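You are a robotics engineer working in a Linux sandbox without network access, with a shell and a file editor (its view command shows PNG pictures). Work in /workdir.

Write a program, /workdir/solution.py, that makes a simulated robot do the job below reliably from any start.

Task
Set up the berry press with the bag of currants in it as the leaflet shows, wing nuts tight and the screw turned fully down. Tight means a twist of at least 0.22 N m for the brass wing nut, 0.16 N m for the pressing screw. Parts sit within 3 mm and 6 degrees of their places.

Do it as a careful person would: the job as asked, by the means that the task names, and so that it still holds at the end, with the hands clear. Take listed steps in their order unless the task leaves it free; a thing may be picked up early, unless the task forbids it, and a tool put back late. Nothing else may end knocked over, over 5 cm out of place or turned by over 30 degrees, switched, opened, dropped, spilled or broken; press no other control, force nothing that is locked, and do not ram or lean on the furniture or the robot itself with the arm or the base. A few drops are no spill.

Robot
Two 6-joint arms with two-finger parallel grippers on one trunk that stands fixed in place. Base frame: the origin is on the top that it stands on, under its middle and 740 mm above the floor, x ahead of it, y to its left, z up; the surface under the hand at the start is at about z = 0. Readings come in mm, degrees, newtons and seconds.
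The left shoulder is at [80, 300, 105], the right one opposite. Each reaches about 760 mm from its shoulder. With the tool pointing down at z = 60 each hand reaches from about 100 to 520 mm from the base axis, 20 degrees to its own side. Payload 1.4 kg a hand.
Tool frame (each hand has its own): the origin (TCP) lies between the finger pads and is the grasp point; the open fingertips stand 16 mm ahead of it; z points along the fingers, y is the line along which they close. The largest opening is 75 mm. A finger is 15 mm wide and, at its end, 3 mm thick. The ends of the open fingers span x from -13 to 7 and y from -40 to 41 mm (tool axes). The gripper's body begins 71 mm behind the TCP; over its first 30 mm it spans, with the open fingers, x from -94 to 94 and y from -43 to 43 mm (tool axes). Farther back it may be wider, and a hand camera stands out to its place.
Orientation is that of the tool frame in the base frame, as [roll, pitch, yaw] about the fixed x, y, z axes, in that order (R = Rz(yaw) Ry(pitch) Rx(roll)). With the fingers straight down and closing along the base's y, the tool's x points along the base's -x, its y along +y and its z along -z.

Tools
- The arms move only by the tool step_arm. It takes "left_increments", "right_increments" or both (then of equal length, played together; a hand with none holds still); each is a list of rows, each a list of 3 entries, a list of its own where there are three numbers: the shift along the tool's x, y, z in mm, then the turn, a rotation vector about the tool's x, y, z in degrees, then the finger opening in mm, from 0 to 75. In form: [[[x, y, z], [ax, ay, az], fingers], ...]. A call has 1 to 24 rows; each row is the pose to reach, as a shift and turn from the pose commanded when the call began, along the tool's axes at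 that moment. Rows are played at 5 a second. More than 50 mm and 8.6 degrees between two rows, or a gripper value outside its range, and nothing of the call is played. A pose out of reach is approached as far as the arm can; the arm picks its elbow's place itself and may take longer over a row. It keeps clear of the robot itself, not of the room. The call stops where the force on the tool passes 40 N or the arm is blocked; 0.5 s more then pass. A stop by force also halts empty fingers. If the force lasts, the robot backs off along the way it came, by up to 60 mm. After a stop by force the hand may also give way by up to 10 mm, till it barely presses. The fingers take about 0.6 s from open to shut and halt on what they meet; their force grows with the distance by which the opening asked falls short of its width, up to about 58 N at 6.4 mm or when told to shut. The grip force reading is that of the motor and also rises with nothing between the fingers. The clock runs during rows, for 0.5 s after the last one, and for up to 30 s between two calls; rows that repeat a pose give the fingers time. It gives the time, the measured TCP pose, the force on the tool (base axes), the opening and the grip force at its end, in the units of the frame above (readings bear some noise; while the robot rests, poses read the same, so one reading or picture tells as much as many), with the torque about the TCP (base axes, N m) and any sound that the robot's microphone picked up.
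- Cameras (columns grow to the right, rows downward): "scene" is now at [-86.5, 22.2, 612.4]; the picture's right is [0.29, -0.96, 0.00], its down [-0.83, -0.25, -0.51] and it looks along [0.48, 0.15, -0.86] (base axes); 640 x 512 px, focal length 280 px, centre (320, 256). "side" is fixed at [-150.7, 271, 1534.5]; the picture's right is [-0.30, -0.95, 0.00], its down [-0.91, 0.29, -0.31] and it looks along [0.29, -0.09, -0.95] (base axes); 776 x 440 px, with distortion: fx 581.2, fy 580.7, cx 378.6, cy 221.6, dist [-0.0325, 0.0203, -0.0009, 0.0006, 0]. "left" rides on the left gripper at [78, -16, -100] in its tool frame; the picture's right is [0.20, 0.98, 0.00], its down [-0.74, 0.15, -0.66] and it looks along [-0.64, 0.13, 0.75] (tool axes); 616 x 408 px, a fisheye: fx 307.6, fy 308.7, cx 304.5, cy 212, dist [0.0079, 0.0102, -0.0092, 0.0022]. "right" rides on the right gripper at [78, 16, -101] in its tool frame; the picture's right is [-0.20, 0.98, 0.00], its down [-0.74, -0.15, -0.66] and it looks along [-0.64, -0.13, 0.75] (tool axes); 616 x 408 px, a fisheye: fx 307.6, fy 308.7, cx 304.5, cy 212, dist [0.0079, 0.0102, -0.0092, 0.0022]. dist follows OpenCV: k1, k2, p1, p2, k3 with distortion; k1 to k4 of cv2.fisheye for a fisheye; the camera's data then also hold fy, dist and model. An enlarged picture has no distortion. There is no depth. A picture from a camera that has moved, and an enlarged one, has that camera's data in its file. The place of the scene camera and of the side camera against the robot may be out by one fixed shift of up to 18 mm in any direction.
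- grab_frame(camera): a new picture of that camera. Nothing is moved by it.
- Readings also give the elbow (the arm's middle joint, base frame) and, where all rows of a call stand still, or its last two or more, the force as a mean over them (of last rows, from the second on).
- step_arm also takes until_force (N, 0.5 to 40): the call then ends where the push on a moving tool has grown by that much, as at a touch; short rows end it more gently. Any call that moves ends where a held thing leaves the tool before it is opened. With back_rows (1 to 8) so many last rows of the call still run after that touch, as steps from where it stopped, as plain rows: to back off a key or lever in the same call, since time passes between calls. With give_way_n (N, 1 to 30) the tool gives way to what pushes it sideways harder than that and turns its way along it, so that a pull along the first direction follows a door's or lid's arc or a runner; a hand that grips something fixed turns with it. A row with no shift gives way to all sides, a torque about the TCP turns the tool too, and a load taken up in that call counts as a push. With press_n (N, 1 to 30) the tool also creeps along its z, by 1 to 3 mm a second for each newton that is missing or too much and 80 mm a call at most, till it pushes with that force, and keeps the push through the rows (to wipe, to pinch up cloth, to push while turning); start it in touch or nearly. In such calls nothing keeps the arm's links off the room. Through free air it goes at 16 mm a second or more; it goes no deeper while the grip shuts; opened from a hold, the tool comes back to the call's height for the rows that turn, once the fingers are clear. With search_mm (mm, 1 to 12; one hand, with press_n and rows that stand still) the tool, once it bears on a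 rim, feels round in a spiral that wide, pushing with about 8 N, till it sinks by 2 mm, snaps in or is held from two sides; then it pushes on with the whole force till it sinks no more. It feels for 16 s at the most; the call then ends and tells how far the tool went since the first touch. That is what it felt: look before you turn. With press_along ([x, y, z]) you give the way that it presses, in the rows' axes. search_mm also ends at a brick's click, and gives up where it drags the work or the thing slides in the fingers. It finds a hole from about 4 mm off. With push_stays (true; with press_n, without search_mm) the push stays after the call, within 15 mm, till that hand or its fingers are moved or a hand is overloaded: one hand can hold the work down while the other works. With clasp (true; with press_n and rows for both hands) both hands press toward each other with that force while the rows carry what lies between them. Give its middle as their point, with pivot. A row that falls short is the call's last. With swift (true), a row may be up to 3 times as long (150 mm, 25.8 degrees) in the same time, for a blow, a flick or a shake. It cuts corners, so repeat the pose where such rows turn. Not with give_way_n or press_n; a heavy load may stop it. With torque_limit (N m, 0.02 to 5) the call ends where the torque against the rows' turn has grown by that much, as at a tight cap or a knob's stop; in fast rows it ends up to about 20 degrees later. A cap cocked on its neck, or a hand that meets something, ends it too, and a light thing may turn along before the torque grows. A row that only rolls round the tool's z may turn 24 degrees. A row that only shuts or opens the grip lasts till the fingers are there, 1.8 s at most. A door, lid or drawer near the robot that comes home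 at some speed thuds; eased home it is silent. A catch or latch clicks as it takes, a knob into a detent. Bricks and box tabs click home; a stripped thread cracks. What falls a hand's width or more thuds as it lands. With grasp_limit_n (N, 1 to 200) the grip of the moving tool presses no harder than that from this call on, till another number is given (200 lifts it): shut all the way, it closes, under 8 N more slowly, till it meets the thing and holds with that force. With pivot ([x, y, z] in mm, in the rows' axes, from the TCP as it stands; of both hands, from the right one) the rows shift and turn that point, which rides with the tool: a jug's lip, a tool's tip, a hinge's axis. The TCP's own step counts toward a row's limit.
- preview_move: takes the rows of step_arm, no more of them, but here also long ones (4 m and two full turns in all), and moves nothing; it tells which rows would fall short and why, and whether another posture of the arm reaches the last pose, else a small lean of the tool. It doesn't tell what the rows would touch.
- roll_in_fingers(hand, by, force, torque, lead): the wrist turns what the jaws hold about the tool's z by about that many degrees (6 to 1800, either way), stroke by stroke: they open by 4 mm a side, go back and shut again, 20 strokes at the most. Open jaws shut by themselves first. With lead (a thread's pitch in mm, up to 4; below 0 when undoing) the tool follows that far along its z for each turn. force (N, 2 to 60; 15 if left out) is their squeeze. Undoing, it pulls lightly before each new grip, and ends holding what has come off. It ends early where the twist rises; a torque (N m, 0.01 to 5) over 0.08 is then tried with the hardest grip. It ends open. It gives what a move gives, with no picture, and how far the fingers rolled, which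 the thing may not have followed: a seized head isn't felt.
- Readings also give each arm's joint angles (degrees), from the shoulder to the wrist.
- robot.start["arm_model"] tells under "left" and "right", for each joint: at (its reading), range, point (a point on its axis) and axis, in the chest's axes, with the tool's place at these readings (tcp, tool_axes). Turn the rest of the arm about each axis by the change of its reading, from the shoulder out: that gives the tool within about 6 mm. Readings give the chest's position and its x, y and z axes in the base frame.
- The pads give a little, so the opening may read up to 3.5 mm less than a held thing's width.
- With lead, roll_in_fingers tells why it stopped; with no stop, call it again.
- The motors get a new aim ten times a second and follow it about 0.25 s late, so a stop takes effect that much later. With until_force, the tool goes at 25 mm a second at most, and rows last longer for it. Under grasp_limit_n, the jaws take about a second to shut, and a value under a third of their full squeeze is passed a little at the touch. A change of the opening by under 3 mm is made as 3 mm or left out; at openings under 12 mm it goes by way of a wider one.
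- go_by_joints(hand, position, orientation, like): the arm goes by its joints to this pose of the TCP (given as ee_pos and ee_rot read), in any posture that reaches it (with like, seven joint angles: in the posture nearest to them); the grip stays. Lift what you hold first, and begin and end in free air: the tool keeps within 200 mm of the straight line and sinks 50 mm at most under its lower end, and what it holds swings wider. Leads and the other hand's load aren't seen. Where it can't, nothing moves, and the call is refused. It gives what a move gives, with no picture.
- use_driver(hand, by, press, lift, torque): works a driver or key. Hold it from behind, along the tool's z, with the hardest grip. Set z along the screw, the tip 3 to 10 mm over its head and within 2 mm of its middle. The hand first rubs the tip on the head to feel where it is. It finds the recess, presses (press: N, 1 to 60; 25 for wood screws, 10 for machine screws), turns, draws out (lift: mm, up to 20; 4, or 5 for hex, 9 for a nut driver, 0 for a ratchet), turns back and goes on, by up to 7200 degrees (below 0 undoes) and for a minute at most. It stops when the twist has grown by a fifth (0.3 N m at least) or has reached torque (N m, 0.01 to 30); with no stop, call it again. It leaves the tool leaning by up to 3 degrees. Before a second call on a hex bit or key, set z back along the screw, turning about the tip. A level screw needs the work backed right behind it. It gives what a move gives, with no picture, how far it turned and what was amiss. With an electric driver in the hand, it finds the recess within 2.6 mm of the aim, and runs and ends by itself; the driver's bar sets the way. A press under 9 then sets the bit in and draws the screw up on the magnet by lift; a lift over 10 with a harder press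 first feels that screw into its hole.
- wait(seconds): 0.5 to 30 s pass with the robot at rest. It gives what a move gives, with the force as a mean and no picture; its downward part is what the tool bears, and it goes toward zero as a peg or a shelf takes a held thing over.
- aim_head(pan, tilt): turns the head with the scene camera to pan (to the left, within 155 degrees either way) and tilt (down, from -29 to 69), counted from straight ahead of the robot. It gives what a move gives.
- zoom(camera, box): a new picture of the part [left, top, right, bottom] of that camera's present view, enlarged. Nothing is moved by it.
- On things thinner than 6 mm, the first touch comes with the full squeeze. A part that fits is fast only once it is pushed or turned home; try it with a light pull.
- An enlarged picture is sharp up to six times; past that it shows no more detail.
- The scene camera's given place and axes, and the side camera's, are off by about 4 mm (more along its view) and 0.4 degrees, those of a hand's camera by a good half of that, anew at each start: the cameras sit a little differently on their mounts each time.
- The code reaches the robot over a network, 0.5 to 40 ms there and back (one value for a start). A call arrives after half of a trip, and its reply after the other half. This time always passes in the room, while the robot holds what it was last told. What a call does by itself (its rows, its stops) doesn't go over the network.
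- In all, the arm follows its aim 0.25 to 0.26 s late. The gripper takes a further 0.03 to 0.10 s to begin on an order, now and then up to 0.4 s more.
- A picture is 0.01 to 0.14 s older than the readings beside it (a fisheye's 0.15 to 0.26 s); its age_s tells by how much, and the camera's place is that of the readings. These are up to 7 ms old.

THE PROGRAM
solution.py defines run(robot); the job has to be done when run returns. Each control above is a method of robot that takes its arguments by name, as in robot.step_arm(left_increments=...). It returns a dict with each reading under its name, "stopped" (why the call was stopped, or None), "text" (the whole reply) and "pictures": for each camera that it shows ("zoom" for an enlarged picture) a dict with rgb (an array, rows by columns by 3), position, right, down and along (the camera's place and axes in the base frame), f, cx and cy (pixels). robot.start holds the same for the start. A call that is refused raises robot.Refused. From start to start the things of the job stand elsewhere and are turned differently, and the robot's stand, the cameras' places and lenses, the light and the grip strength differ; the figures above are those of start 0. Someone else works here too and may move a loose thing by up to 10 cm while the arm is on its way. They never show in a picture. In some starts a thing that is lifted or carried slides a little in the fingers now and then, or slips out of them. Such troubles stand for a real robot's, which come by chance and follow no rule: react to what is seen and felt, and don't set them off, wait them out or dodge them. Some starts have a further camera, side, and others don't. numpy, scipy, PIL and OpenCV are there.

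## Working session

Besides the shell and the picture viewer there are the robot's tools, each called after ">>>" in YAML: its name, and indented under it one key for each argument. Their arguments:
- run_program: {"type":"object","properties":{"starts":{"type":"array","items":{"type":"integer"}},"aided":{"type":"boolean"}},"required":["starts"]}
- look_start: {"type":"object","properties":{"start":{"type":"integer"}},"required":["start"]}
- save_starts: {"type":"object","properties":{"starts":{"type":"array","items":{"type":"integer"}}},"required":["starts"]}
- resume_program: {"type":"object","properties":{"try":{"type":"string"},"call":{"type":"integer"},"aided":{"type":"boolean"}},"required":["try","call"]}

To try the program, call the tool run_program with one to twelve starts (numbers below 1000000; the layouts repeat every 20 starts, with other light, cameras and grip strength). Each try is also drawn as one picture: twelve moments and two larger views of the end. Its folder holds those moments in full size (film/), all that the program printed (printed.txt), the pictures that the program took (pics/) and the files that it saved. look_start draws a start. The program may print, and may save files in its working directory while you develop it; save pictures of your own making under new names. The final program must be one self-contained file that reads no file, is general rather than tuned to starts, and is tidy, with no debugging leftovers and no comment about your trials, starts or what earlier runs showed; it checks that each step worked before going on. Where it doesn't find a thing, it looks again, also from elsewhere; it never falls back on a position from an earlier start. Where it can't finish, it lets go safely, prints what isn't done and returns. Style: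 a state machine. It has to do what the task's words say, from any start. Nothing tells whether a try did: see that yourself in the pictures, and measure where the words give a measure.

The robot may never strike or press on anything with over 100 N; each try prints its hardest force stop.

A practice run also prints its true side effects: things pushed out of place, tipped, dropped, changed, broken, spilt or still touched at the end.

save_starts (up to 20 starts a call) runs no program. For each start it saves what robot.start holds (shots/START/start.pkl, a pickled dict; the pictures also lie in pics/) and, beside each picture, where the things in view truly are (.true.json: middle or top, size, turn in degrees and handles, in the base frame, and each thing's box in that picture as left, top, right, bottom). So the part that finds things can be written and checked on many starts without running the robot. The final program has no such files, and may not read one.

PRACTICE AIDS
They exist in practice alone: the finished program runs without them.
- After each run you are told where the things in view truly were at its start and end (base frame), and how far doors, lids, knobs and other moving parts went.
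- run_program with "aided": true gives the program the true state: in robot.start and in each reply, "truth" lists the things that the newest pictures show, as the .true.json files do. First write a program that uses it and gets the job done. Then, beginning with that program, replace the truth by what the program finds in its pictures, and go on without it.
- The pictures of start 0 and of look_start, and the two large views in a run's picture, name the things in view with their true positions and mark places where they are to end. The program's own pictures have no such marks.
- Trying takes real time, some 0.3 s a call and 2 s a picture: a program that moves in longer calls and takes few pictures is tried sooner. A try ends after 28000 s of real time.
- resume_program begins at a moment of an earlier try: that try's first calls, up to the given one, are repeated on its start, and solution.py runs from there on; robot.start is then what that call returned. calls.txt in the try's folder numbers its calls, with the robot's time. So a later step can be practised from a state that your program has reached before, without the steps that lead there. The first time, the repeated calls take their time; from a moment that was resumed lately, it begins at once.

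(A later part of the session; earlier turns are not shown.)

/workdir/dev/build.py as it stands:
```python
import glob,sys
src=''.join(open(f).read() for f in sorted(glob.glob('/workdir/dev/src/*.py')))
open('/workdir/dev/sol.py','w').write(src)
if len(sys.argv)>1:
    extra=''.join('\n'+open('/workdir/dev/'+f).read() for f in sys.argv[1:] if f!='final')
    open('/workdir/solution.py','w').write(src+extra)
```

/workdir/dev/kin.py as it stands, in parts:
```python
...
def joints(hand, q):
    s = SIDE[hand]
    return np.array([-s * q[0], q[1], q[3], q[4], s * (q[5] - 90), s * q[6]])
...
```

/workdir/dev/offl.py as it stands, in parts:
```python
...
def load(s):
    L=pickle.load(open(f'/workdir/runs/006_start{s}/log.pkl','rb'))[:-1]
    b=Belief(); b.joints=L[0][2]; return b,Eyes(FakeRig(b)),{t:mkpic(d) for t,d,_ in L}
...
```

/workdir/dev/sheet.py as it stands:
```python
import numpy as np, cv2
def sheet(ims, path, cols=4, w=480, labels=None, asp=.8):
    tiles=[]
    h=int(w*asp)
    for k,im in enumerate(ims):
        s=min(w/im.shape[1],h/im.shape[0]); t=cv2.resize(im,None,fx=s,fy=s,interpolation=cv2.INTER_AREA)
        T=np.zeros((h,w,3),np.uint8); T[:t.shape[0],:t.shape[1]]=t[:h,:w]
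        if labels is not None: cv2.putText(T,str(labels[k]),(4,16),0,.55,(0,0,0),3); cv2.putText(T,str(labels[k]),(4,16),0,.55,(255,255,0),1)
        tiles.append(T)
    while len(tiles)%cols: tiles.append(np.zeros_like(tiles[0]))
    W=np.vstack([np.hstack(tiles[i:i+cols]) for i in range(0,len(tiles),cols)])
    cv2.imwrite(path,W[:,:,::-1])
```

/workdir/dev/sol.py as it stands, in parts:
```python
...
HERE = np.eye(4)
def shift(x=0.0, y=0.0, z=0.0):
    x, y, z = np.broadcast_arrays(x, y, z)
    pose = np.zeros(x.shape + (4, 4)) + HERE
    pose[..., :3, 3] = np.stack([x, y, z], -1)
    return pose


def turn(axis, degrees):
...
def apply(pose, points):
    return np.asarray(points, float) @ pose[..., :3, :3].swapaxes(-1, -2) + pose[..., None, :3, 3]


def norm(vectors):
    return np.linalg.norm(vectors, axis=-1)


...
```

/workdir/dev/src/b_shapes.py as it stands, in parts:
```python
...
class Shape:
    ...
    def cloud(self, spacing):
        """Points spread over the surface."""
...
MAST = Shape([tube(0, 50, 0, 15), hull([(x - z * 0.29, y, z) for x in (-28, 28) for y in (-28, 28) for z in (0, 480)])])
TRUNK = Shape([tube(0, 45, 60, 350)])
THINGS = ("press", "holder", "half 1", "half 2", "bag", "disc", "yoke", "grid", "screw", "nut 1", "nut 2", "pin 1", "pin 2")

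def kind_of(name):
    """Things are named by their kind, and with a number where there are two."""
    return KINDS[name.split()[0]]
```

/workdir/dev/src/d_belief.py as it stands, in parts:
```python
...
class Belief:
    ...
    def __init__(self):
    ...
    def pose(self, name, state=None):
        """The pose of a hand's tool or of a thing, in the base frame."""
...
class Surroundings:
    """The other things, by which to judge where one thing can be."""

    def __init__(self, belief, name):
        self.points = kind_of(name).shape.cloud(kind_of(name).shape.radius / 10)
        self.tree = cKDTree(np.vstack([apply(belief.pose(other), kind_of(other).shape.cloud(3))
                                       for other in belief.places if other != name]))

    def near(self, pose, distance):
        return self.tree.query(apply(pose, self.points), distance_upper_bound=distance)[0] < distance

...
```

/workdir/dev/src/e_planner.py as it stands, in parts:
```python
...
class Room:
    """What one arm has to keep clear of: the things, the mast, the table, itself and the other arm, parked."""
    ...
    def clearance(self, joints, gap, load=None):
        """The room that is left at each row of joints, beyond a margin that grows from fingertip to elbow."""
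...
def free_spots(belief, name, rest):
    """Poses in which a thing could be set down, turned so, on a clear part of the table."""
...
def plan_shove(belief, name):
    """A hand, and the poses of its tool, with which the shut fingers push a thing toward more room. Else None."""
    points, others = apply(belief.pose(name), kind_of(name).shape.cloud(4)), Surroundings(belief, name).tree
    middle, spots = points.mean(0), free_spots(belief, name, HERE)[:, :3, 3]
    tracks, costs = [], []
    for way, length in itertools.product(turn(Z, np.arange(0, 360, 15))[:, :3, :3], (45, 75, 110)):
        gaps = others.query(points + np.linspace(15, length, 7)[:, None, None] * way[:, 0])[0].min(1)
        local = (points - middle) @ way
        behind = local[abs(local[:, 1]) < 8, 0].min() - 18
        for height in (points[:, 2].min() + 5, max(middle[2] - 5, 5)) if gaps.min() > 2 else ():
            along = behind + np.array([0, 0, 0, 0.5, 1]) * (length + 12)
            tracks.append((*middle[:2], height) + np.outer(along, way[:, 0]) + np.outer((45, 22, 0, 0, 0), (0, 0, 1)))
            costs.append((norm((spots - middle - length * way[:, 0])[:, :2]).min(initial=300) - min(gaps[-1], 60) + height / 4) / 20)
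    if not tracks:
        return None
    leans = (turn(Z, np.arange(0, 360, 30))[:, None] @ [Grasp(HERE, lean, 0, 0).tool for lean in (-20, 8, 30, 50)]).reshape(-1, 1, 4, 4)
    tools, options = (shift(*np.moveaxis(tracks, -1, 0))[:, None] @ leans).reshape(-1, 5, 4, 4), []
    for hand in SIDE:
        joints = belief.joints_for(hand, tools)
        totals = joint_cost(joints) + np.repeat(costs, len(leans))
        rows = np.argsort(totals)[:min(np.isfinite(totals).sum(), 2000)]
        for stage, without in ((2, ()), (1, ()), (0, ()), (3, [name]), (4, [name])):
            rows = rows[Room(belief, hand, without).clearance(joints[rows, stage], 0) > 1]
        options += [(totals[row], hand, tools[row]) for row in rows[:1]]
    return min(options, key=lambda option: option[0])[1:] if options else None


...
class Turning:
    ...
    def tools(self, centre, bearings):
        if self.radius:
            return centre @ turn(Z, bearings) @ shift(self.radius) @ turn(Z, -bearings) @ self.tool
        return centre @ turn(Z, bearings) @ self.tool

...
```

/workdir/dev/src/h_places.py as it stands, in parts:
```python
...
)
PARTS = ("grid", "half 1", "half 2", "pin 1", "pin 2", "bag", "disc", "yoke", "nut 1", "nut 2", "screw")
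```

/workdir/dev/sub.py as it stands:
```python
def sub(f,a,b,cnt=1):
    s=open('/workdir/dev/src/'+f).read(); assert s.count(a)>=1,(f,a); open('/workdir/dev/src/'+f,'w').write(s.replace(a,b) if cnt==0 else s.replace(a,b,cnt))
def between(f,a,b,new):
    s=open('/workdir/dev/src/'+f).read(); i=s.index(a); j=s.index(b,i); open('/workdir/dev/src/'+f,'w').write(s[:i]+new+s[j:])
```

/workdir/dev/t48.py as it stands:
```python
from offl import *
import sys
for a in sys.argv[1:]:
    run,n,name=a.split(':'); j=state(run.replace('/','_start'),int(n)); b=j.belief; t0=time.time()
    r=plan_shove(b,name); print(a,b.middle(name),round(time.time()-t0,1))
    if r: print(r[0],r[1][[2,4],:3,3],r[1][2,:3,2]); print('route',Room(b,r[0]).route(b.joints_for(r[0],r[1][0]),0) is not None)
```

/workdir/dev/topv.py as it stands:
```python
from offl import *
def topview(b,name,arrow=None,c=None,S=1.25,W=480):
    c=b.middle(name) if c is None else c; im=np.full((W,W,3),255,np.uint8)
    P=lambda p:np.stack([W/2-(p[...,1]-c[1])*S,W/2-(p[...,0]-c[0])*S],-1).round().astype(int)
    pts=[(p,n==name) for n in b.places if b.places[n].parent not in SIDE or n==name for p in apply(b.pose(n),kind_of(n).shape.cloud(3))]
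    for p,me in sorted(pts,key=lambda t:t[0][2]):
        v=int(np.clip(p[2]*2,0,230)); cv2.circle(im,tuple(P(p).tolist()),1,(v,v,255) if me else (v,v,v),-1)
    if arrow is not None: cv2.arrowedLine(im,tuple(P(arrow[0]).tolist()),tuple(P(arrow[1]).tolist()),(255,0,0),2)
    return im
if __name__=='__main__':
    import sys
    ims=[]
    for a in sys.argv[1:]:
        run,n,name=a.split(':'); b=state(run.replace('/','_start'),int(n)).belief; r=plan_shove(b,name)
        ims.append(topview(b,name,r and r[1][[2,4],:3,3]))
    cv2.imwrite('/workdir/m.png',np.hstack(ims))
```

View /workdir/m.png

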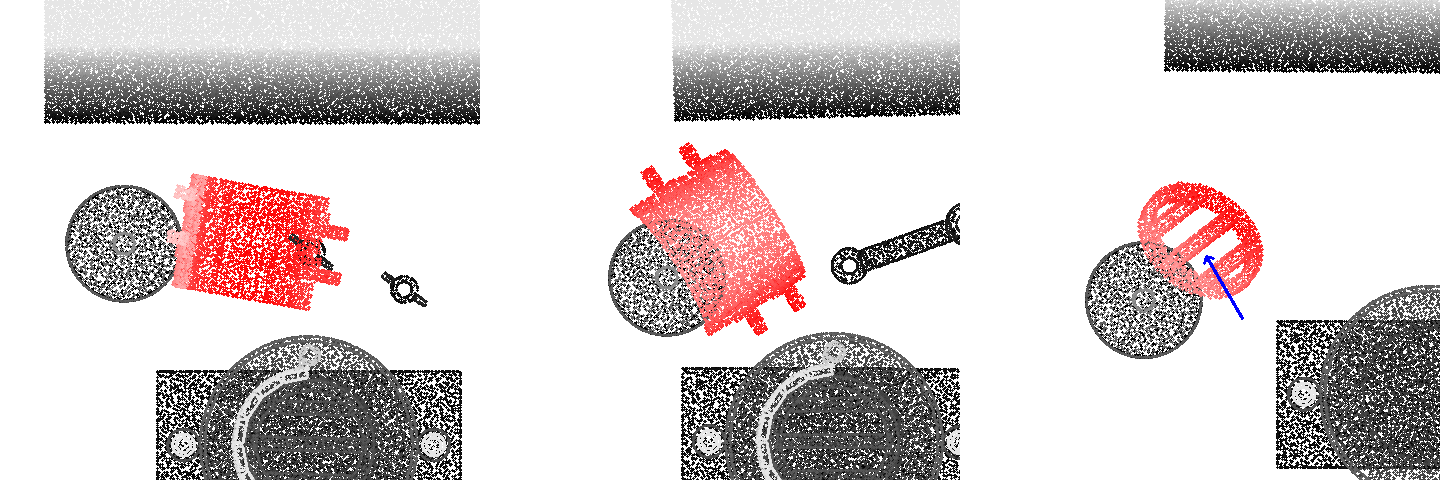

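```bash
cd /workdir/dev; cat > ed.py <<'EOF'
from sub import *
sub('d_belief.py','''    def __init__(self, belief, name):
        self.points = kind_of(name).shape.cloud(kind_of(name).shape.radius / 10)
        self.tree = cKDTree(np.vstack([apply(belief.pose(other), kind_of(other).shape.cloud(3))
                                       for other in belief.places if other != name]))
''','''    def __init__(self, belief, name, without=()):
        self.points = kind_of(name).shape.cloud(kind_of(name).shape.radius / 10)
        self.tree = cKDTree(np.vstack([apply(belief.pose(other), kind_of(other).shape.cloud(3))
                                       for other in belief.places if other not in (name, *without)] + [MAST.cloud(8)]))
''')
between('e_planner.py','    points, others = apply(belief.pose(name), kind_of(name).shape.cloud(4))','    if not tracks:','''    pose, spots = belief.pose(name), free_spots(belief, name, HERE)[:, :3, 3]
    loose = [part for part in PARTS if part in belief.places and belief.places[part].parent == "table"]
    others, fixed = Surroundings(belief, name), Surroundings(belief, name, loose)
    points = apply(pose, kind_of(name).shape.cloud(4))
    middle, tracks, costs = points.mean(0), [], []
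    for way, length in itertools.product(turn(Z, np.arange(0, 360, 15))[:, :3, :3], (45, 75, 110)):
        slid = shift(*np.outer(way[:, 0], np.linspace(15, length, 6))) @ pose
        if fixed.near(slid, 5).any():
            continue
        crowding = sum(others.near(slid, distance)[-1].any() + others.near(slid, distance).any() for distance in (5, 20, 40))
        local = (points - middle) @ way
        along = local[abs(local[:, 1]) < 8, 0].min() - 18 + np.array([0, 0, 0, 0.5, 1]) * (length + 12)
        for height in (points[:, 2].min() + 5, max(middle[2] - 5, 5)):
            tracks.append((*middle[:2], height) + np.outer(along, way[:, 0]) + np.outer((45, 22, 0, 0, 0), (0, 0, 1)))
            costs.append(norm((spots - middle - length * way[:, 0])[:, :2]).min(initial=300) / 25 + crowding + height / 60)
''')
sub('h_places.py','PARTS = ("grid", "half 1", "half 2", "pin 1", "pin 2", "bag", "disc", "yoke", "nut 1", "nut 2", "screw")\n','')
sub('b_shapes.py','THINGS = ("press", "holder", "half 1", "half 2", "bag", "disc", "yoke", "grid", "screw", "nut 1", "nut 2", "pin 1", "pin 2")','''PARTS = ("half 1", "half 2", "bag", "disc", "yoke", "grid", "screw", "nut 1", "nut 2", "pin 1", "pin 2")
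THINGS = ("press", "holder", *PARTS)''')
sub('e_planner.py','''        rows = np.argsort(totals)[:min(np.isfinite(totals).sum(), 2000)]
        for stage, without in ((2, ()), (1, ()), (0, ()), (3, [name]), (4, [name])):
            rows = rows[Room(belief, hand, without).clearance(joints[rows, stage], 0) > 1]
        options += [(totals[row], hand, tools[row]) for row in rows[:1]]
''','''        rooms = [Room(belief, hand)] * 3 + [Room(belief, hand, loose)] * 2
        for rows in np.array_split(np.argsort(totals)[:np.isfinite(totals).sum()], 12):
            for stage in (2, 1, 0, 3, 4):
                rows = rows[rooms[stage].clearance(joints[rows, stage], 0) > 1]
            if len(rows):
                options.append((totals[rows[0]], hand, tools[rows[0]]))
                break
''')
EOF
python3 ed.py; python3 build.py; python3 t48.py '035/44:138:half 1' '035/46:136:half 1' '035/48:110:grid' '036/67:222:half 2'; python3 topv.py '035/44:138:half 1' '035/46:136:half 1' '035/48:110:grid'
```

```text
035/44:138:half 1 [512.31 253.37  36.62] 1.8
left [[534.6  171.52  44.61]
 [503.03 289.36  44.61]] [ 0.25 -0.43 -0.87]
route True
035/46:136:half 1 [509.35 239.49  37.31] 1.3
left [[506.29 168.67  55.9 ]
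 [506.29 290.67  55.9 ]] [ 0.25 -0.43 -0.87]
route True
035/48:110:grid [472.29 430.76  36.92] 3.0
left [[506.63 388.75  17.3 ]
 [420.36 475.01  17.3 ]] [ 0.5   0.   -0.87]
route True
036/67:222:half 2 [129.72 -64.56  32.98] 0.8
right [[ 50.57 -55.84  39.18]
 [105.63 -70.6   39.18]] [ 0.    0.77 -0.64]
route True
```

View /workdir/m.png

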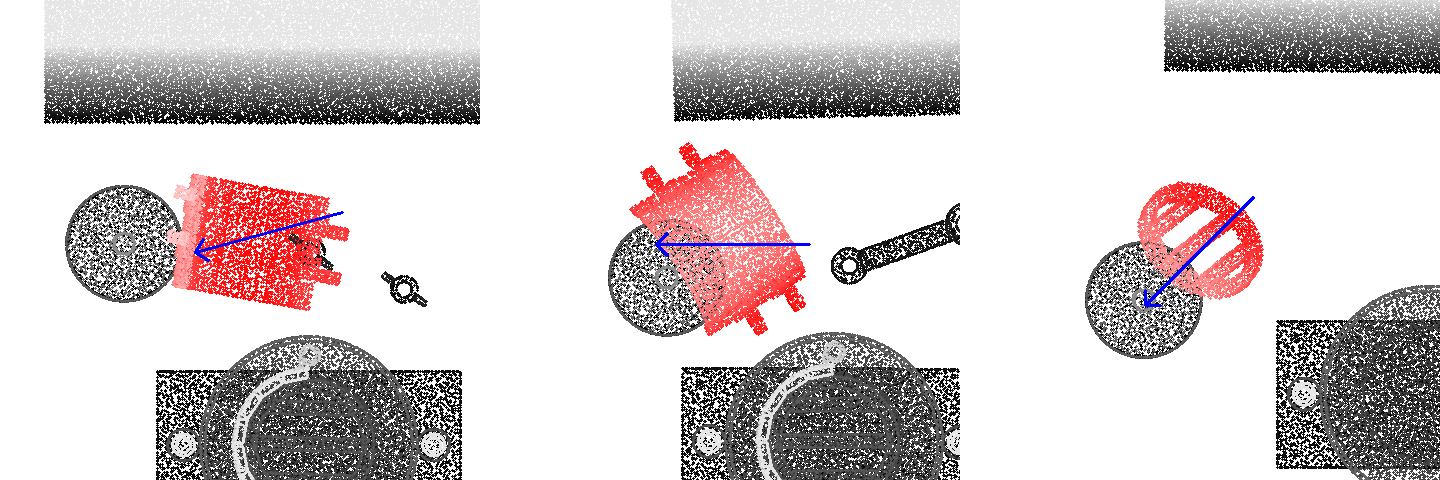

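```bash
cd /workdir/dev; cat > ed.py <<'EOF'
from sub import *
sub('e_planner.py','''        crowding = sum(others.near(slid, distance)[-1].any() + others.near(slid, distance).any() for distance in (5, 20, 40))
''','''        crowding = 60 * others.near(slid, 8).mean() + sum(others.near(slid[-1], distance).any() for distance in (8, 25, 45))
''')
EOF
python3 ed.py; python3 - <<'EOF'
import json
c=json.load(open('/workdir/dev/cfg.json')); c['states']+=['shove']; json.dump(c,open('/workdir/dev/cfg.json','w'))
EOF
python3 build.py x_dev.py; python3 t48.py '035/44:138:half 1' '035/46:136:half 1' '035/48:110:grid' '036/67:222:half 2'; ./cf noturn=1 'drops={"grid":0.5,"half":0.7,"pin":0.6,"bag":0.6,"disc":0.6,"yoke":0.6,"nut":0.6,"screw":0.6}' 'droprows=[2,22]'
```

```text
035/44:138:half 1 [512.31 253.37  36.62] 1.1
left [[447.92 279.39  21.41]
 [502.98 264.64  21.41]] [ 0.25 -0.43 -0.87]
route True
035/46:136:half 1 [509.35 239.49  37.31] 0.4
left [[528.24 333.4   21.67]
 [513.49 278.34  21.67]] [ 0.43 -0.25 -0.87]
route True
035/48:110:grid [472.29 430.76  36.92] 0.8
left [[482.76 497.56  49.81]
 [468.01 442.5   49.81]] [ 0.5   0.   -0.87]
route True
036/67:222:half 2 [129.72 -64.56  32.98] 0.5
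right [[  73.93 -100.1    19.26]
 [ 149.28  -56.6    19.26]] [ 0.07  0.12 -0.99]
route True
```

>>> run_program:
  starts: [50,51,52,53,54,55]

```text
start 50: the program ran to its end; ended at 1351 s after 722 calls; force stops 6, the hardest at 52 N; side effects: none; picture: runs/038_start50/film.png
truly, at the start (base frame, mm): wooden drain grid middle [342.0, 195.0, 8.0], turned 96.0 degrees; stave basket half middle [165.0, 72.0, 45.0], turned -33.0 degrees; stave basket half middle [260.0, 353.0, 45.0], turned 38.0 degrees; brass-headed pin middle [244.0, -353.0, 47.0], turned -107.0 degrees; brass-headed pin middle [228.0, -407.0, 47.0], turned -107.0 degrees; tied bag of currants middle [522.0, 116.0, 37.0], turned 1.0 degrees; green pressing disc middle [158.0, -104.0, 14.0], turned 32.0 degrees; green yoke middle [487.0, -424.0, 9.0], turned 73.0 degrees; brass wing nut middle [323.0, -516.0, 11.0], turned -129.0 degrees; brass wing nut middle [259.0, -274.0, 11.0], turned -137.0 degrees; pressing screw middle [300.0, -399.0, 49.0], turned -107.0 degrees; pin holder middle [273.0, -391.0, 20.0], turned -107.0 degrees; must basin middle [690.0, 430.0, 43.0], turned -90.0 degrees; berry press leaflet middle [691.0, -11.0, 133.0], turned -88.0 degrees
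truly, at the end (base frame, mm): wooden drain grid middle [350.0, -50.0, 38.0], turned 90.0 degrees; stave basket half middle [352.0, -22.0, 81.0], turned -90.0 degrees; stave basket half middle [351.0, -75.0, 81.0], turned 90.0 degrees; brass-headed pin middle [279.0, -49.0, 94.0], turned -20.0 degrees; brass-headed pin middle [423.0, -48.0, 94.0], turned -20.0 degrees; tied bag of currants middle [350.0, -50.0, 83.0], turned 58.0 degrees; green pressing disc middle [352.0, -48.0, 112.0], turned 33.0 degrees; green yoke middle [350.0, -49.0, 153.0], turned 90.0 degrees; brass wing nut middle [350.0, 50.0, 180.0], turned -135.0 degrees; brass wing nut middle [236.0, -51.0, 9.0], turned -173.0 degrees; pressing screw middle [300.0, -399.0, 49.0], turned -107.0 degrees
back pin: the right arm was stopped: forced: held thing left
bag: the left arm was stopped: forced: held thing left
disc: the right arm was stopped: forced: held thing left
left nut: the right arm was stopped: forced: held thing left
right nut: the right arm was stopped: stopped in row 2 (right hand): the force on the tool passed its limit at 52 N (the readings are from after the stop); the commanded pose is now the measured one
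right nut: the right arm was stopped: stopped in row 3 (right hand): the force on the tool passed its limit at 51 N (the readings are from after the stop); the commanded pose is now the measured one
right nut: the right arm was stopped: stopped in row 4 (right hand): the force on the tool passed its limit at 45 N (the readings are from after the stop); the commanded pose is now the measured one
right nut: the right arm was stopped: stopped in row 5 (right hand): the force on the tool passed its limit at 43 N (the readings are from after the stop); the commanded pose is now the measured one
right nut: the left arm was stopped: stopped in row 3 (left hand): the force on the tool passed its limit at 52 N (the readings are from after the stop); the commanded pose is now the measured one
right nut: the left arm was stopped: stopped in row 3 (left hand): the force on the tool passed its limit at 46 N (the readings are from after the stop); the commanded pose is now the measured one
Not done: left nut, right nut, screw
done 9 {'back pin': 1, 'bag': 1, 'disc': 1, 'left nut': 1, 'right nut': 6} {'right half': 1} sim 1351 wall 1596 calls 722 rss 510

start 51: the program ran to its end; ended at 1190 s after 650 calls; force stops 2, the hardest at 51 N; side effects: none; picture: runs/038_start51/film.png
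truly, at the start (base frame, mm): wooden drain grid middle [507.0, 290.0, 8.0], turned -93.0 degrees; stave basket half middle [140.0, 121.0, 45.0], turned -76.0 degrees; stave basket half middle [263.0, 377.0, 45.0], turned 37.0 degrees; brass-headed pin middle [245.0, -342.0, 47.0], turned -97.0 degrees; brass-headed pin middle [239.0, -398.0, 47.0], turned -97.0 degrees; tied bag of currants middle [441.0, 137.0, 37.0], turned -139.0 degrees; green pressing disc middle [297.0, -232.0, 14.0], turned -120.0 degrees; green yoke middle [459.0, -333.0, 9.0], turned -97.0 degrees; brass wing nut middle [139.0, -426.0, 11.0], turned -7.0 degrees; brass wing nut middle [289.0, -468.0, 11.0], turned -131.0 degrees; pressing screw middle [115.0, -90.0, 10.0], turned -92.0 degrees; pin holder middle [280.0, -375.0, 20.0], turned -97.0 degrees; must basin middle [640.0, 480.0, 43.0], turned -90.0 degrees; berry press leaflet middle [637.0, -40.0, 133.0], turned -86.0 degrees
truly, at the end (base frame, mm): wooden drain grid middle [300.0, 1.0, 38.0], turned -91.0 degrees; stave basket half middle [301.0, -25.0, 81.0], turned 92.0 degrees; stave basket half middle [300.0, 27.0, 81.0], turned -89.0 degrees; brass-headed pin middle [236.0, -342.0, 72.0], turned -97.0 degrees; brass-headed pin middle [228.0, -1.0, 94.0], turned -29.0 degrees; tied bag of currants middle [441.0, 137.0, 37.0], turned -139.0 degrees; green pressing disc middle [297.0, -232.0, 14.0], turned -120.0 degrees; green yoke middle [498.0, -375.0, 9.0], turned -100.0 degrees; brass wing nut middle [139.0, -426.0, 11.0], turned -7.0 degrees; brass wing nut middle [289.0, -468.0, 11.0], turned -131.0 degrees; pressing screw middle [115.0, -90.0, 10.0], turned -92.0 degrees
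left half: the left arm was stopped: forced: held thing left
right half: the left arm was stopped: forced: held thing left
right half: the left arm was stopped: stopped in row 6 (left hand): the held thing left the tool; the commanded pose is now the measured one
back pin: the right arm was stopped: forced: held thing left
back pin: the fingers shut to 8 mm, not on the pin
back pin: the right hand does not get to the pin
back pin: the fingers shut to 0 mm, not on the pin
back pin: the right arm was stopped: stopped in row 4 (right hand): the force on the tool passed its limit at 51 N (the readings are from after the stop); the commanded pose is now the measured one
Not done: back pin, bag, disc, yoke, left nut, right nut, screw
done 4 {'left half': 1, 'right half': 2, 'back pin': 5} {'right half': 1} sim 1190 wall 1485 calls 650 rss 498

start 52: the program ran to its end; ended at 1244 s after 882 calls; force stops 0; side effects: none; picture: runs/038_start52/film.png
truly, at the start (base frame, mm): wooden drain grid middle [452.0, 409.0, 8.0], turned 139.0 degrees; stave basket half middle [118.0, 131.0, 45.0], turned 147.0 degrees; stave basket half middle [226.0, 373.0, 45.0], turned -108.0 degrees; brass-headed pin middle [220.0, -332.0, 47.0], turned -89.0 degrees; brass-headed pin middle [221.0, -388.0, 47.0], turned -89.0 degrees; tied bag of currants middle [510.0, 253.0, 37.0], turned -54.0 degrees; green pressing disc middle [158.0, -132.0, 14.0], turned 51.0 degrees; green yoke middle [464.0, -265.0, 9.0], turned -77.0 degrees; brass wing nut middle [498.0, 128.0, 11.0], turned -34.0 degrees; brass wing nut middle [470.0, -82.0, 11.0], turned -47.0 degrees; pressing screw middle [446.0, -389.0, 10.0], turned -34.0 degrees; pin holder middle [259.0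, -359.0, 20.0], turned -89.0 degrees; berry press leaflet middle [717.0, 83.0, 133.0], turned -90.0 degrees; must basin middle [690.0, 530.0, 43.0], turned -90.0 degrees
truly, at the end (base frame, mm): wooden drain grid middle [350.0, 51.0, 38.0], turned 90.0 degrees; stave basket half middle [351.0, 76.0, 81.0], turned -90.0 degrees; stave basket half middle [350.0, 23.0, 81.0], turned 89.0 degrees; brass-headed pin middle [278.0, 50.0, 94.0], turned -27.0 degrees; brass-headed pin middle [422.0, 49.0, 94.0], turned -151.0 degrees; tied bag of currants middle [349.0, 49.0, 83.0], turned -120.0 degrees; green pressing disc middle [352.0, 50.0, 112.0], turned 79.0 degrees; green yoke middle [350.0, 51.0, 153.0], turned 90.0 degrees; brass wing nut middle [350.0, 150.0, 180.0], turned -29.0 degrees; brass wing nut middle [350.0, -50.0, 180.0], turned -47.0 degrees; pressing screw middle [446.0, -389.0, 10.0], turned -34.0 degrees
left half: the left arm was stopped: forced: held thing left
right half: the half has slipped out of the fingers
right half: the left arm was stopped: stopped in row 8 (left hand): the held thing left the tool; the commanded pose is now the measured one
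front pin: the right arm was stopped: forced: held thing left
back pin: the pin has slipped out of the fingers
bag: the left arm was stopped: forced: held thing left
bag: the left hand does not get to the bag
bag: the fingers shut to 1 mm, not on the bag
bag: the fingers shut to 0 mm, not on the bag
bag: the fingers shut to 0 mm, not on the bag
bag: the fingers shut to 0 mm, not on the bag
bag: the fingers shut to 0 mm, not on the bag
bag: the fingers shut to 0 mm, not on the bag
yoke: the yoke has slipped out of the fingers
yoke: the yoke is not to be seen in the fingers
back pin: the pin does not go into its place
back pin: the pin does not go into its place
right nut: the nut has slipped out of the fingers
screw: no hand can take the screw to its place
screw: no hand can take the screw to its place
screw: no hand can take the screw to its place
screw: no hand can take the screw to its place
screw: no hand can take the screw to its place
screw: no hand can take the screw to its place
screw: no hand can take the screw to its place
screw: no hand can take the screw to its place
screw: no hand can take the screw to its place
screw: no hand can take the screw to its place
Not done: left nut, right nut, screw
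done 10 {'left half': 1, 'right half': 2, 'front pin': 1, 'back pin': 3, 'bag': 8, 'yoke': 2, 'right nut': 1, 'screw': 10} {'right half': 2, 'left half': 1, 'front pin': 2, 'back pin': 2} sim 1235 wall 1765 calls 882 rss 465

start 53: the program ran to its end; ended at 1007 s after 698 calls; force stops 6, the hardest at 48 N; side effects: none; picture: runs/038_start53/film.png
truly, at the start (base frame, mm): wooden drain grid middle [295.0, 347.0, 8.0], turned 167.0 degrees; stave basket half middle [314.0, 146.0, 45.0], turned -1.0 degrees; stave basket half middle [153.0, 85.0, 45.0], turned -5.0 degrees; brass-headed pin middle [158.0, -398.0, 47.0], turned -56.0 degrees; brass-headed pin middle [190.0, -445.0, 47.0], turned -56.0 degrees; tied bag of currants middle [439.0, 149.0, 37.0], turned -64.0 degrees; green pressing disc middle [485.0, -26.0, 14.0], turned -152.0 degrees; green yoke middle [534.0, -357.0, 9.0], turned -76.0 degrees; brass wing nut middle [253.0, -187.0, 11.0], turned -157.0 degrees; brass wing nut middle [448.0, -268.0, 11.0], turned 117.0 degrees; pressing screw middle [401.0, -528.0, 10.0], turned -158.0 degrees; pin holder middle [205.0, -400.0, 20.0], turned -56.0 degrees; must basin middle [690.0, 430.0, 43.0], turned -90.0 degrees; berry press leaflet middle [701.0, -14.0, 133.0], turned -93.0 degrees
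truly, at the end (base frame, mm): wooden drain grid middle [349.0, -50.0, 38.0], turned 90.0 degrees; stave basket half middle [349.0, -24.0, 81.0], turned -90.0 degrees; stave basket half middle [348.0, -77.0, 81.0], turned 89.0 degrees; brass-headed pin middle [277.0, -50.0, 94.0], turned 64.0 degrees; brass-headed pin middle [420.0, -52.0, 94.0], turned 177.0 degrees; tied bag of currants middle [350.0, -50.0, 83.0], turned -93.0 degrees; green pressing disc middle [349.0, -50.0, 112.0], turned -166.0 degrees; green yoke middle [351.0, -50.0, 153.0], turned 90.0 degrees; brass wing nut middle [350.0, 50.0, 180.0], turned -136.0 degrees; brass wing nut middle [221.0, 205.0, 11.0], turned 147.0 degrees; pressing screw middle [401.0, -528.0, 10.0], turned -158.0 degrees
grid: the left arm was stopped: forced: held thing left
left half: the right arm was stopped: forced: held thing left
right half: the left arm was stopped: forced: held thing left
front pin: the right arm was stopped: forced: held thing left
yoke: the right arm was stopped: forced: held thing left
left nut: the right arm was stopped: forced: held thing left
right nut: the right arm was stopped: forced: held thing left
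right nut: the nut does not go into its place
right nut: the nut does not go into its place
right nut: the nut does not go into its place
right nut: the left arm was stopped: stopped in row 6 (left hand): the force on the tool passed its limit at 42 N (the readings are from after the stop); the commanded pose is now the measured one
right nut: the left arm was stopped: stopped in row 6 (left hand): the force on the tool passed its limit at 46 N (the readings are from after the stop); the commanded pose is now the measured one
right nut: the nut does not go into its place
right nut: the left arm was stopped: stopped in row 6 (left hand): the force on the tool passed its limit at 48 N (the readings are from after the stop); the commanded pose is now the measured one
right nut: the left arm was stopped: stopped in row 6 (left hand): the force on the tool passed its limit at 45 N (the readings are from after the stop); the commanded pose is now the measured one
right nut: the left arm was stopped: stopped in row 6 (left hand): the force on the tool passed its limit at 46 N (the readings are from after the stop); the commanded pose is now the measured one
right nut: the left arm was stopped: stopped in row 5 (left hand): the force on the tool passed its limit at 48 N (the readings are from after the stop); the commanded pose is now the measured one
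Not done: left nut, right nut, screw
done 9 {'grid': 1, 'left half': 1, 'right half': 1, 'front pin': 1, 'yoke': 1, 'left nut': 1, 'right nut': 11} {'right half': 2, 'left half': 1} sim 1007 wall 1367 calls 698 rss 567

start 54: the program ran to its end; ended at 1072 s after 735 calls; force stops 0; side effects: none; picture: runs/038_start54/film.png
truly, at the start (base frame, mm): wooden drain grid middle [481.0, 469.0, 8.0], turned -56.0 degrees; stave basket half middle [235.0, 239.0, 45.0], turned 117.0 degrees; stave basket half middle [238.0, 413.0, 45.0], turned -130.0 degrees; brass-headed pin middle [274.0, -309.0, 47.0], turned -89.0 degrees; brass-headed pin middle [274.0, -365.0, 47.0], turned -89.0 degrees; tied bag of currants middle [480.0, 263.0, 37.0], turned 31.0 degrees; green pressing disc middle [184.0, 77.0, 14.0], turned -171.0 degrees; green yoke middle [453.0, -334.0, 9.0], turned -108.0 degrees; brass wing nut middle [141.0, -144.0, 11.0], turned -168.0 degrees; brass wing nut middle [523.0, -53.0, 11.0], turned -64.0 degrees; pressing screw middle [150.0, -70.0, 10.0], turned 176.0 degrees; pin holder middle [312.0, -336.0, 20.0], turned -89.0 degrees; must basin middle [690.0, 530.0, 43.0], turned -90.0 degrees; berry press leaflet middle [692.0, -16.0, 133.0], turned -90.0 degrees
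truly, at the end (base frame, mm): wooden drain grid middle [351.0, 50.0, 38.0], turned -91.0 degrees; stave basket half middle [351.0, 77.0, 81.0], turned -90.0 degrees; stave basket half middle [351.0, 24.0, 81.0], turned 90.0 degrees; brass-headed pin middle [424.0, 51.0, 94.0], turned -56.0 degrees; brass-headed pin middle [279.0, 51.0, 94.0], turned -47.0 degrees; tied bag of currants middle [350.0, 50.0, 83.0], turned -14.0 degrees; green pressing disc middle [350.0, 51.0, 112.0], turned -144.0 degrees; green yoke middle [350.0, 50.0, 153.0], turned -90.0 degrees; brass wing nut middle [350.0, 150.0, 180.0], turned -120.0 degrees; brass wing nut middle [350.0, -50.0, 180.0], turned -43.0 degrees; pressing screw middle [350.0, 50.0, 200.0], turned 107.0 degrees
grid: the left arm was stopped: forced: held thing left
left half: the left arm was stopped: forced: held thing left
right half: the half has slipped out of the fingers
right half: the half does not go into its place
right half: the half does not go into its place
front pin: the right arm was stopped: forced: held thing left
bag: the bag has slipped out of the fingers
disc: the left arm was stopped: forced: held thing left
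yoke: the yoke has slipped out of the fingers
yoke: the yoke does not go into its place
left nut: the left arm was stopped: forced: held thing left
screw: the left arm was stopped: forced: held thing left
Not done: left nut, right nut, screw
done 11 {'grid': 1, 'left half': 1, 'right half': 3, 'front pin': 1, 'bag': 1, 'disc': 1, 'yoke': 2, 'left nut': 1, 'screw': 1} {'left half': 1, 'back pin': 1, 'yoke': 1} sim 1072 wall 1468 calls 735 rss 479

start 55: the program ran to its end; ended at 866 s after 616 calls; force stops 1, the hardest at 56 N; side effects: none; picture: runs/038_start55/film.png
truly, at the start (base frame, mm): wooden drain grid middle [453.0, 297.0, 8.0], turned -113.0 degrees; stave basket half middle [134.0, -136.0, 45.0], turned 101.0 degrees; stave basket half middle [262.0, 251.0, 45.0], turned -27.0 degrees; brass-headed pin middle [153.0, -523.0, 47.0], turned -63.0 degrees; brass-headed pin middle [179.0, -573.0, 47.0], turned -63.0 degrees; tied bag of currants middle [448.0, 89.0, 37.0], turned -101.0 degrees; green pressing disc middle [276.0, -376.0, 14.0], turned 101.0 degrees; green yoke middle [460.0, -286.0, 9.0], turned 81.0 degrees; brass wing nut middle [545.0, -388.0, 11.0], turned -114.0 degrees; brass wing nut middle [502.0, -68.0, 11.0], turned 50.0 degrees; pressing screw middle [490.0, -479.0, 10.0], turned 9.0 degrees; must basin middle [690.0, 330.0, 43.0], turned -90.0 degrees; berry press leaflet middle [699.0, -176.0, 133.0], turned -88.0 degrees; pin holder middle [200.0, -531.0, 20.0], turned -63.0 degrees
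truly, at the end (base frame, mm): wooden drain grid middle [350.0, -149.0, 38.0], turned 90.0 degrees; stave basket half middle [351.0, -123.0, 81.0], turned -90.0 degrees; stave basket half middle [351.0, -175.0, 81.0], turned 89.0 degrees; brass-headed pin middle [279.0, -149.0, 94.0], turned 48.0 degrees; brass-headed pin middle [423.0, -151.0, 94.0], turned -60.0 degrees; tied bag of currants middle [351.0, -150.0, 83.0], turned -83.0 degrees; green pressing disc middle [351.0, -150.0, 112.0], turned 157.0 degrees; green yoke middle [351.0, -150.0, 153.0], turned 90.0 degrees; brass wing nut middle [140.0, -127.0, 9.0], turned 125.0 degrees; brass wing nut middle [350.0, -50.0, 180.0], turned 16.0 degrees; pressing screw middle [490.0, -479.0, 10.0], turned 9.0 degrees; pin holder middle [200.0, -531.0, 20.0], turned -63.0 degrees
left half: the right arm was stopped: forced: held thing left
front pin: the right arm was stopped: forced: held thing left
back pin: the right arm was stopped: forced: held thing left
bag: the right arm was stopped: forced: held thing left
yoke: the right arm was stopped: forced: held thing left
left nut: the right arm was stopped: forced: held thing left
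right nut: the fingers shut to 0 mm, not on the nut
right nut: the nut does not go into its place
right nut: the nut does not go into its place
right nut: the nut does not go into its place
right nut: the nut does not go into its place
right nut: the nut does not go into its place
right nut: the nut does not go into its place
right nut: the nut does not go into its place
right nut: the nut does not go into its place
right nut: the nut does not go into its place
right nut: the nut does not go into its place
Not done: left nut, right nut, screw
done 9 {'left half': 1, 'front pin': 1, 'back pin': 1, 'bag': 1, 'yoke': 1, 'left nut': 1, 'right nut': 11} {} sim 866 wall 1235 calls 616 rss 510
```

```bash
cd /workdir/dev; export OMP_NUM_THREADS=1; W=170 ./lg 038_start52 800 900 'tint|sift|>' | grep -E "==|Trouble|screw|yoke" | head -30; python3 t5.py screw 12 10 11 13 14 15 16 17 18 19
```

```text
[800 1116] == release | front pin pin 2 wall 1617
[802 1120] == check | front pin pin 2 wall 1622
[806 1123] == plan | left nut pin 2 wall 1627
[806 1123] == prepare_nut | left nut nut 1 wall 1627
[806 1123] == plan | right nut nut 1 wall 1627
[808 1131] == approach | right nut nut 2 right lean 24 w43 cost 2.9 final True wall 1634
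[811 1138] == grasp | right nut nut 2 wall 1640
[824 1149] !! Trouble the nut has slipped out of the fingers
[824 1149] == recover | right nut nut 2 wall 1654
[825 1150] == hunt | right nut nut 2 wall 1655
[825 1150] == search | right nut nut 2 wall 1655
[828 1155] identify screw NO
[832 1164] == audit | right nut nut 2 wall 1668
[832 1164] == plan | right nut nut 2 wall 1668
[832 1164] == approach | right nut nut 2 right lean 24 w43 cost 3.1 final True wall 1669
[834 1167] == grasp | right nut nut 2 wall 1672
[841 1173] == carry | right nut nut 2 wall 1681
[843 1176] == fit | right nut nut 2 wall 1686
[851 1183] == release | right nut nut 2 wall 1697
[853 1185] == check | right nut nut 2 wall 1699
[854 1185] == plan | right nut nut 2 wall 1700
[854 1185] == prepare_nut | right nut nut 2 wall 1700
[854 1185] == plan | screw nut 2 wall 1700
[854 1185] == search | screw screw wall 1700
[859 1199] discover l screw 335.5 50.1 0.0 NO 2s
[864 1210] discover s screw 335.5 50.1 0.0 FOUND 327.2 90.6 84.6 tilt 163 2s
[867 1219] see l screw OK q0.42 n67 inn -0.2 0.4 0.6 1.7 0.5 0.1 | press -28.9 49.5 126.8 155.4 55.5 5.4
[869 1224] see l screw OK q0.47 n51 inn 4.2 3.1 3.6 -2.7 4.2 0.2 | press -28.3 48.9 124.3 155.0 54.2 11.5
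[869 1224] == audit | screw screw wall 1737
[869 1224] == plan | screw screw wall 1737
12 sc:r40w13z43(5.1)/l0 1
10 sc:r32w24z71(6.3)/r0 1
11 sc:r0w13z43(7.0)>r40w13z43(3.8)/l0 2
13 sc:r24w13z43(3.0)/r0 0
14 sc:l24w13z43(2.9)/l0 1
15 sc:r16w12z77(8.1)>r40w13z43(4.0)/r0 2
16 sc:r16w13z43(4.3)/r0 1
17 sc:r0w12z77(7.0)>l16w13z43(2.9)/l0 1
18 sc:l32w12z77(7.6)>l16w13z43(3.1)/l0 1
19 sc:r24w13z43(3.0)/r0 1
```

```bash
cd /workdir/dev; grep -n "screw" /workdir/runs/038_start52/log.txt | cut -d: -f2- | cut -c1-200 | head -40; cat cr.py | head -30
```

```text
[25 20]     see s screw NO q0.13 n219 inn 1.6 1.0 -1.0 0.2 0.5 -3.5 | on holder 0.0 0.0 0.0 0.0 0.0 0.0 | at 288.2 -354.9 6.0
[25 20]     identify screw NO
[54 80]     identify screw NO
[56 82]     identify screw NO
[58 85]     identify screw NO
[60 87]     identify screw NO
[62 92]     see r screw NO q0.22 n141 inn -0.2 -0.3 1.2 -0.0 -0.4 11.5 | on holder 0.0 0.0 0.0 0.0 0.0 0.0 | at 284.3 -358.0 6.0
[62 92]     identify screw NO
[65 102]     identify screw NO
[67 104]     identify screw NO
[69 107]     identify screw NO
[71 109]     identify screw NO
[78 122]     identify screw NO
[118 178]     identify screw NO
[162 255]     identify screw NO
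[183 305]     identify screw NO
[240 393]     see s screw NO q0.21 n119 inn -0.3 0.6 2.2 0.7 -0.4 33.4 | on holder 0.0 0.0 0.0 0.0 0.0 0.0 | at 287.4 -358.0 6.0
[240 393]     identify screw NO
[408 593]     see s screw NO q0.23 n142 inn 0.7 0.4 0.5 -0.5 -1.8 26.3 | on holder 0.0 0.0 0.0 0.0 0.0 0.0 | at 289.0 -355.5 6.0
[408 593]     identify screw NO
[680 989]     see r screw NO q0.20 n180 inn -1.9 0.2 0.6 0.4 -0.1 -5.6 | on holder 0.0 0.0 0.0 0.0 0.0 0.0 | at 289.4 -355.5 6.0
[680 989]     identify screw NO
[828 1155]     identify screw NO
[854 1185] == plan | screw nut 2  wall 1700
[854 1185] == search | screw screw  wall 1700
[859 1199]     discover l screw 335.5 50.1 0.0 NO 2s
[864 1210]     discover s screw 335.5 50.1 0.0 FOUND 327.2 90.6 84.6 tilt 163 2s
[867 1219]     see l screw OK q0.42 n67 inn -0.2 0.4 0.6 1.7 0.5 0.1 | on table -1.0 -1.0 0.8 -0.0 1.9 5.4 | press -28.9 49.5 126.8 155.4 55.5 5.4
[867 1219]       tint screw 0.41
[869 1224]     see l screw OK q0.47 n51 inn 4.2 3.1 3.6 -2.7 4.2 0.2 | on table 2.6 -0.9 -1.4 0.7 -2.4 5.2 | press -28.3 48.9 124.3 155.0 54.2 11.5
[869 1224]       tint screw 0.45
[869 1224] == audit | screw screw  wall 1737
[869 1224] == plan | screw screw  wall 1737
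[869 1224] == shove | screw screw  wall 1738
[869 1224] !! Trouble no hand can take the screw to its place
[869 1224] == recover | screw screw  wall 1738
[874 1235]     see s screw OK q0.51 n39 inn 3.7 -1.4 2.2 -0.3 -0.2 7.8 | on table 2.4 1.0 -1.6 1.0 -2.5 -1.1 | press -27.5 51.5 124.1 157.7 45.6 10.5
[874 1235] == plan | screw screw  wall 1746
[874 1235] == shove | screw screw  wall 1747
[874 1235] !! Trouble no hand can take the screw to its place
import sys,glob,cv2
from sheet import sheet
fs=[];cols=3;w=460
for a in sys.argv[1:]:
    if a.startswith('c='): cols=int(a[2:]); continue
    if a.startswith('w='): w=int(a[2:]); continue
    run,n,*k=a.split(':')
    fs+=sorted(glob.glob(f'/workdir/runs/{run.replace("/","_start")}/ov/{int(n):04d}_{"".join(k)}*.jpg'))[:1]
sheet([cv2.imread(f)[:,:,::-1] for f in fs],'/workdir/m.png',min(cols,len(fs)),w,[f.split('/')[-3][-2:]+' '+f.split('/')[-1] for f in fs],asp=408/616)
```

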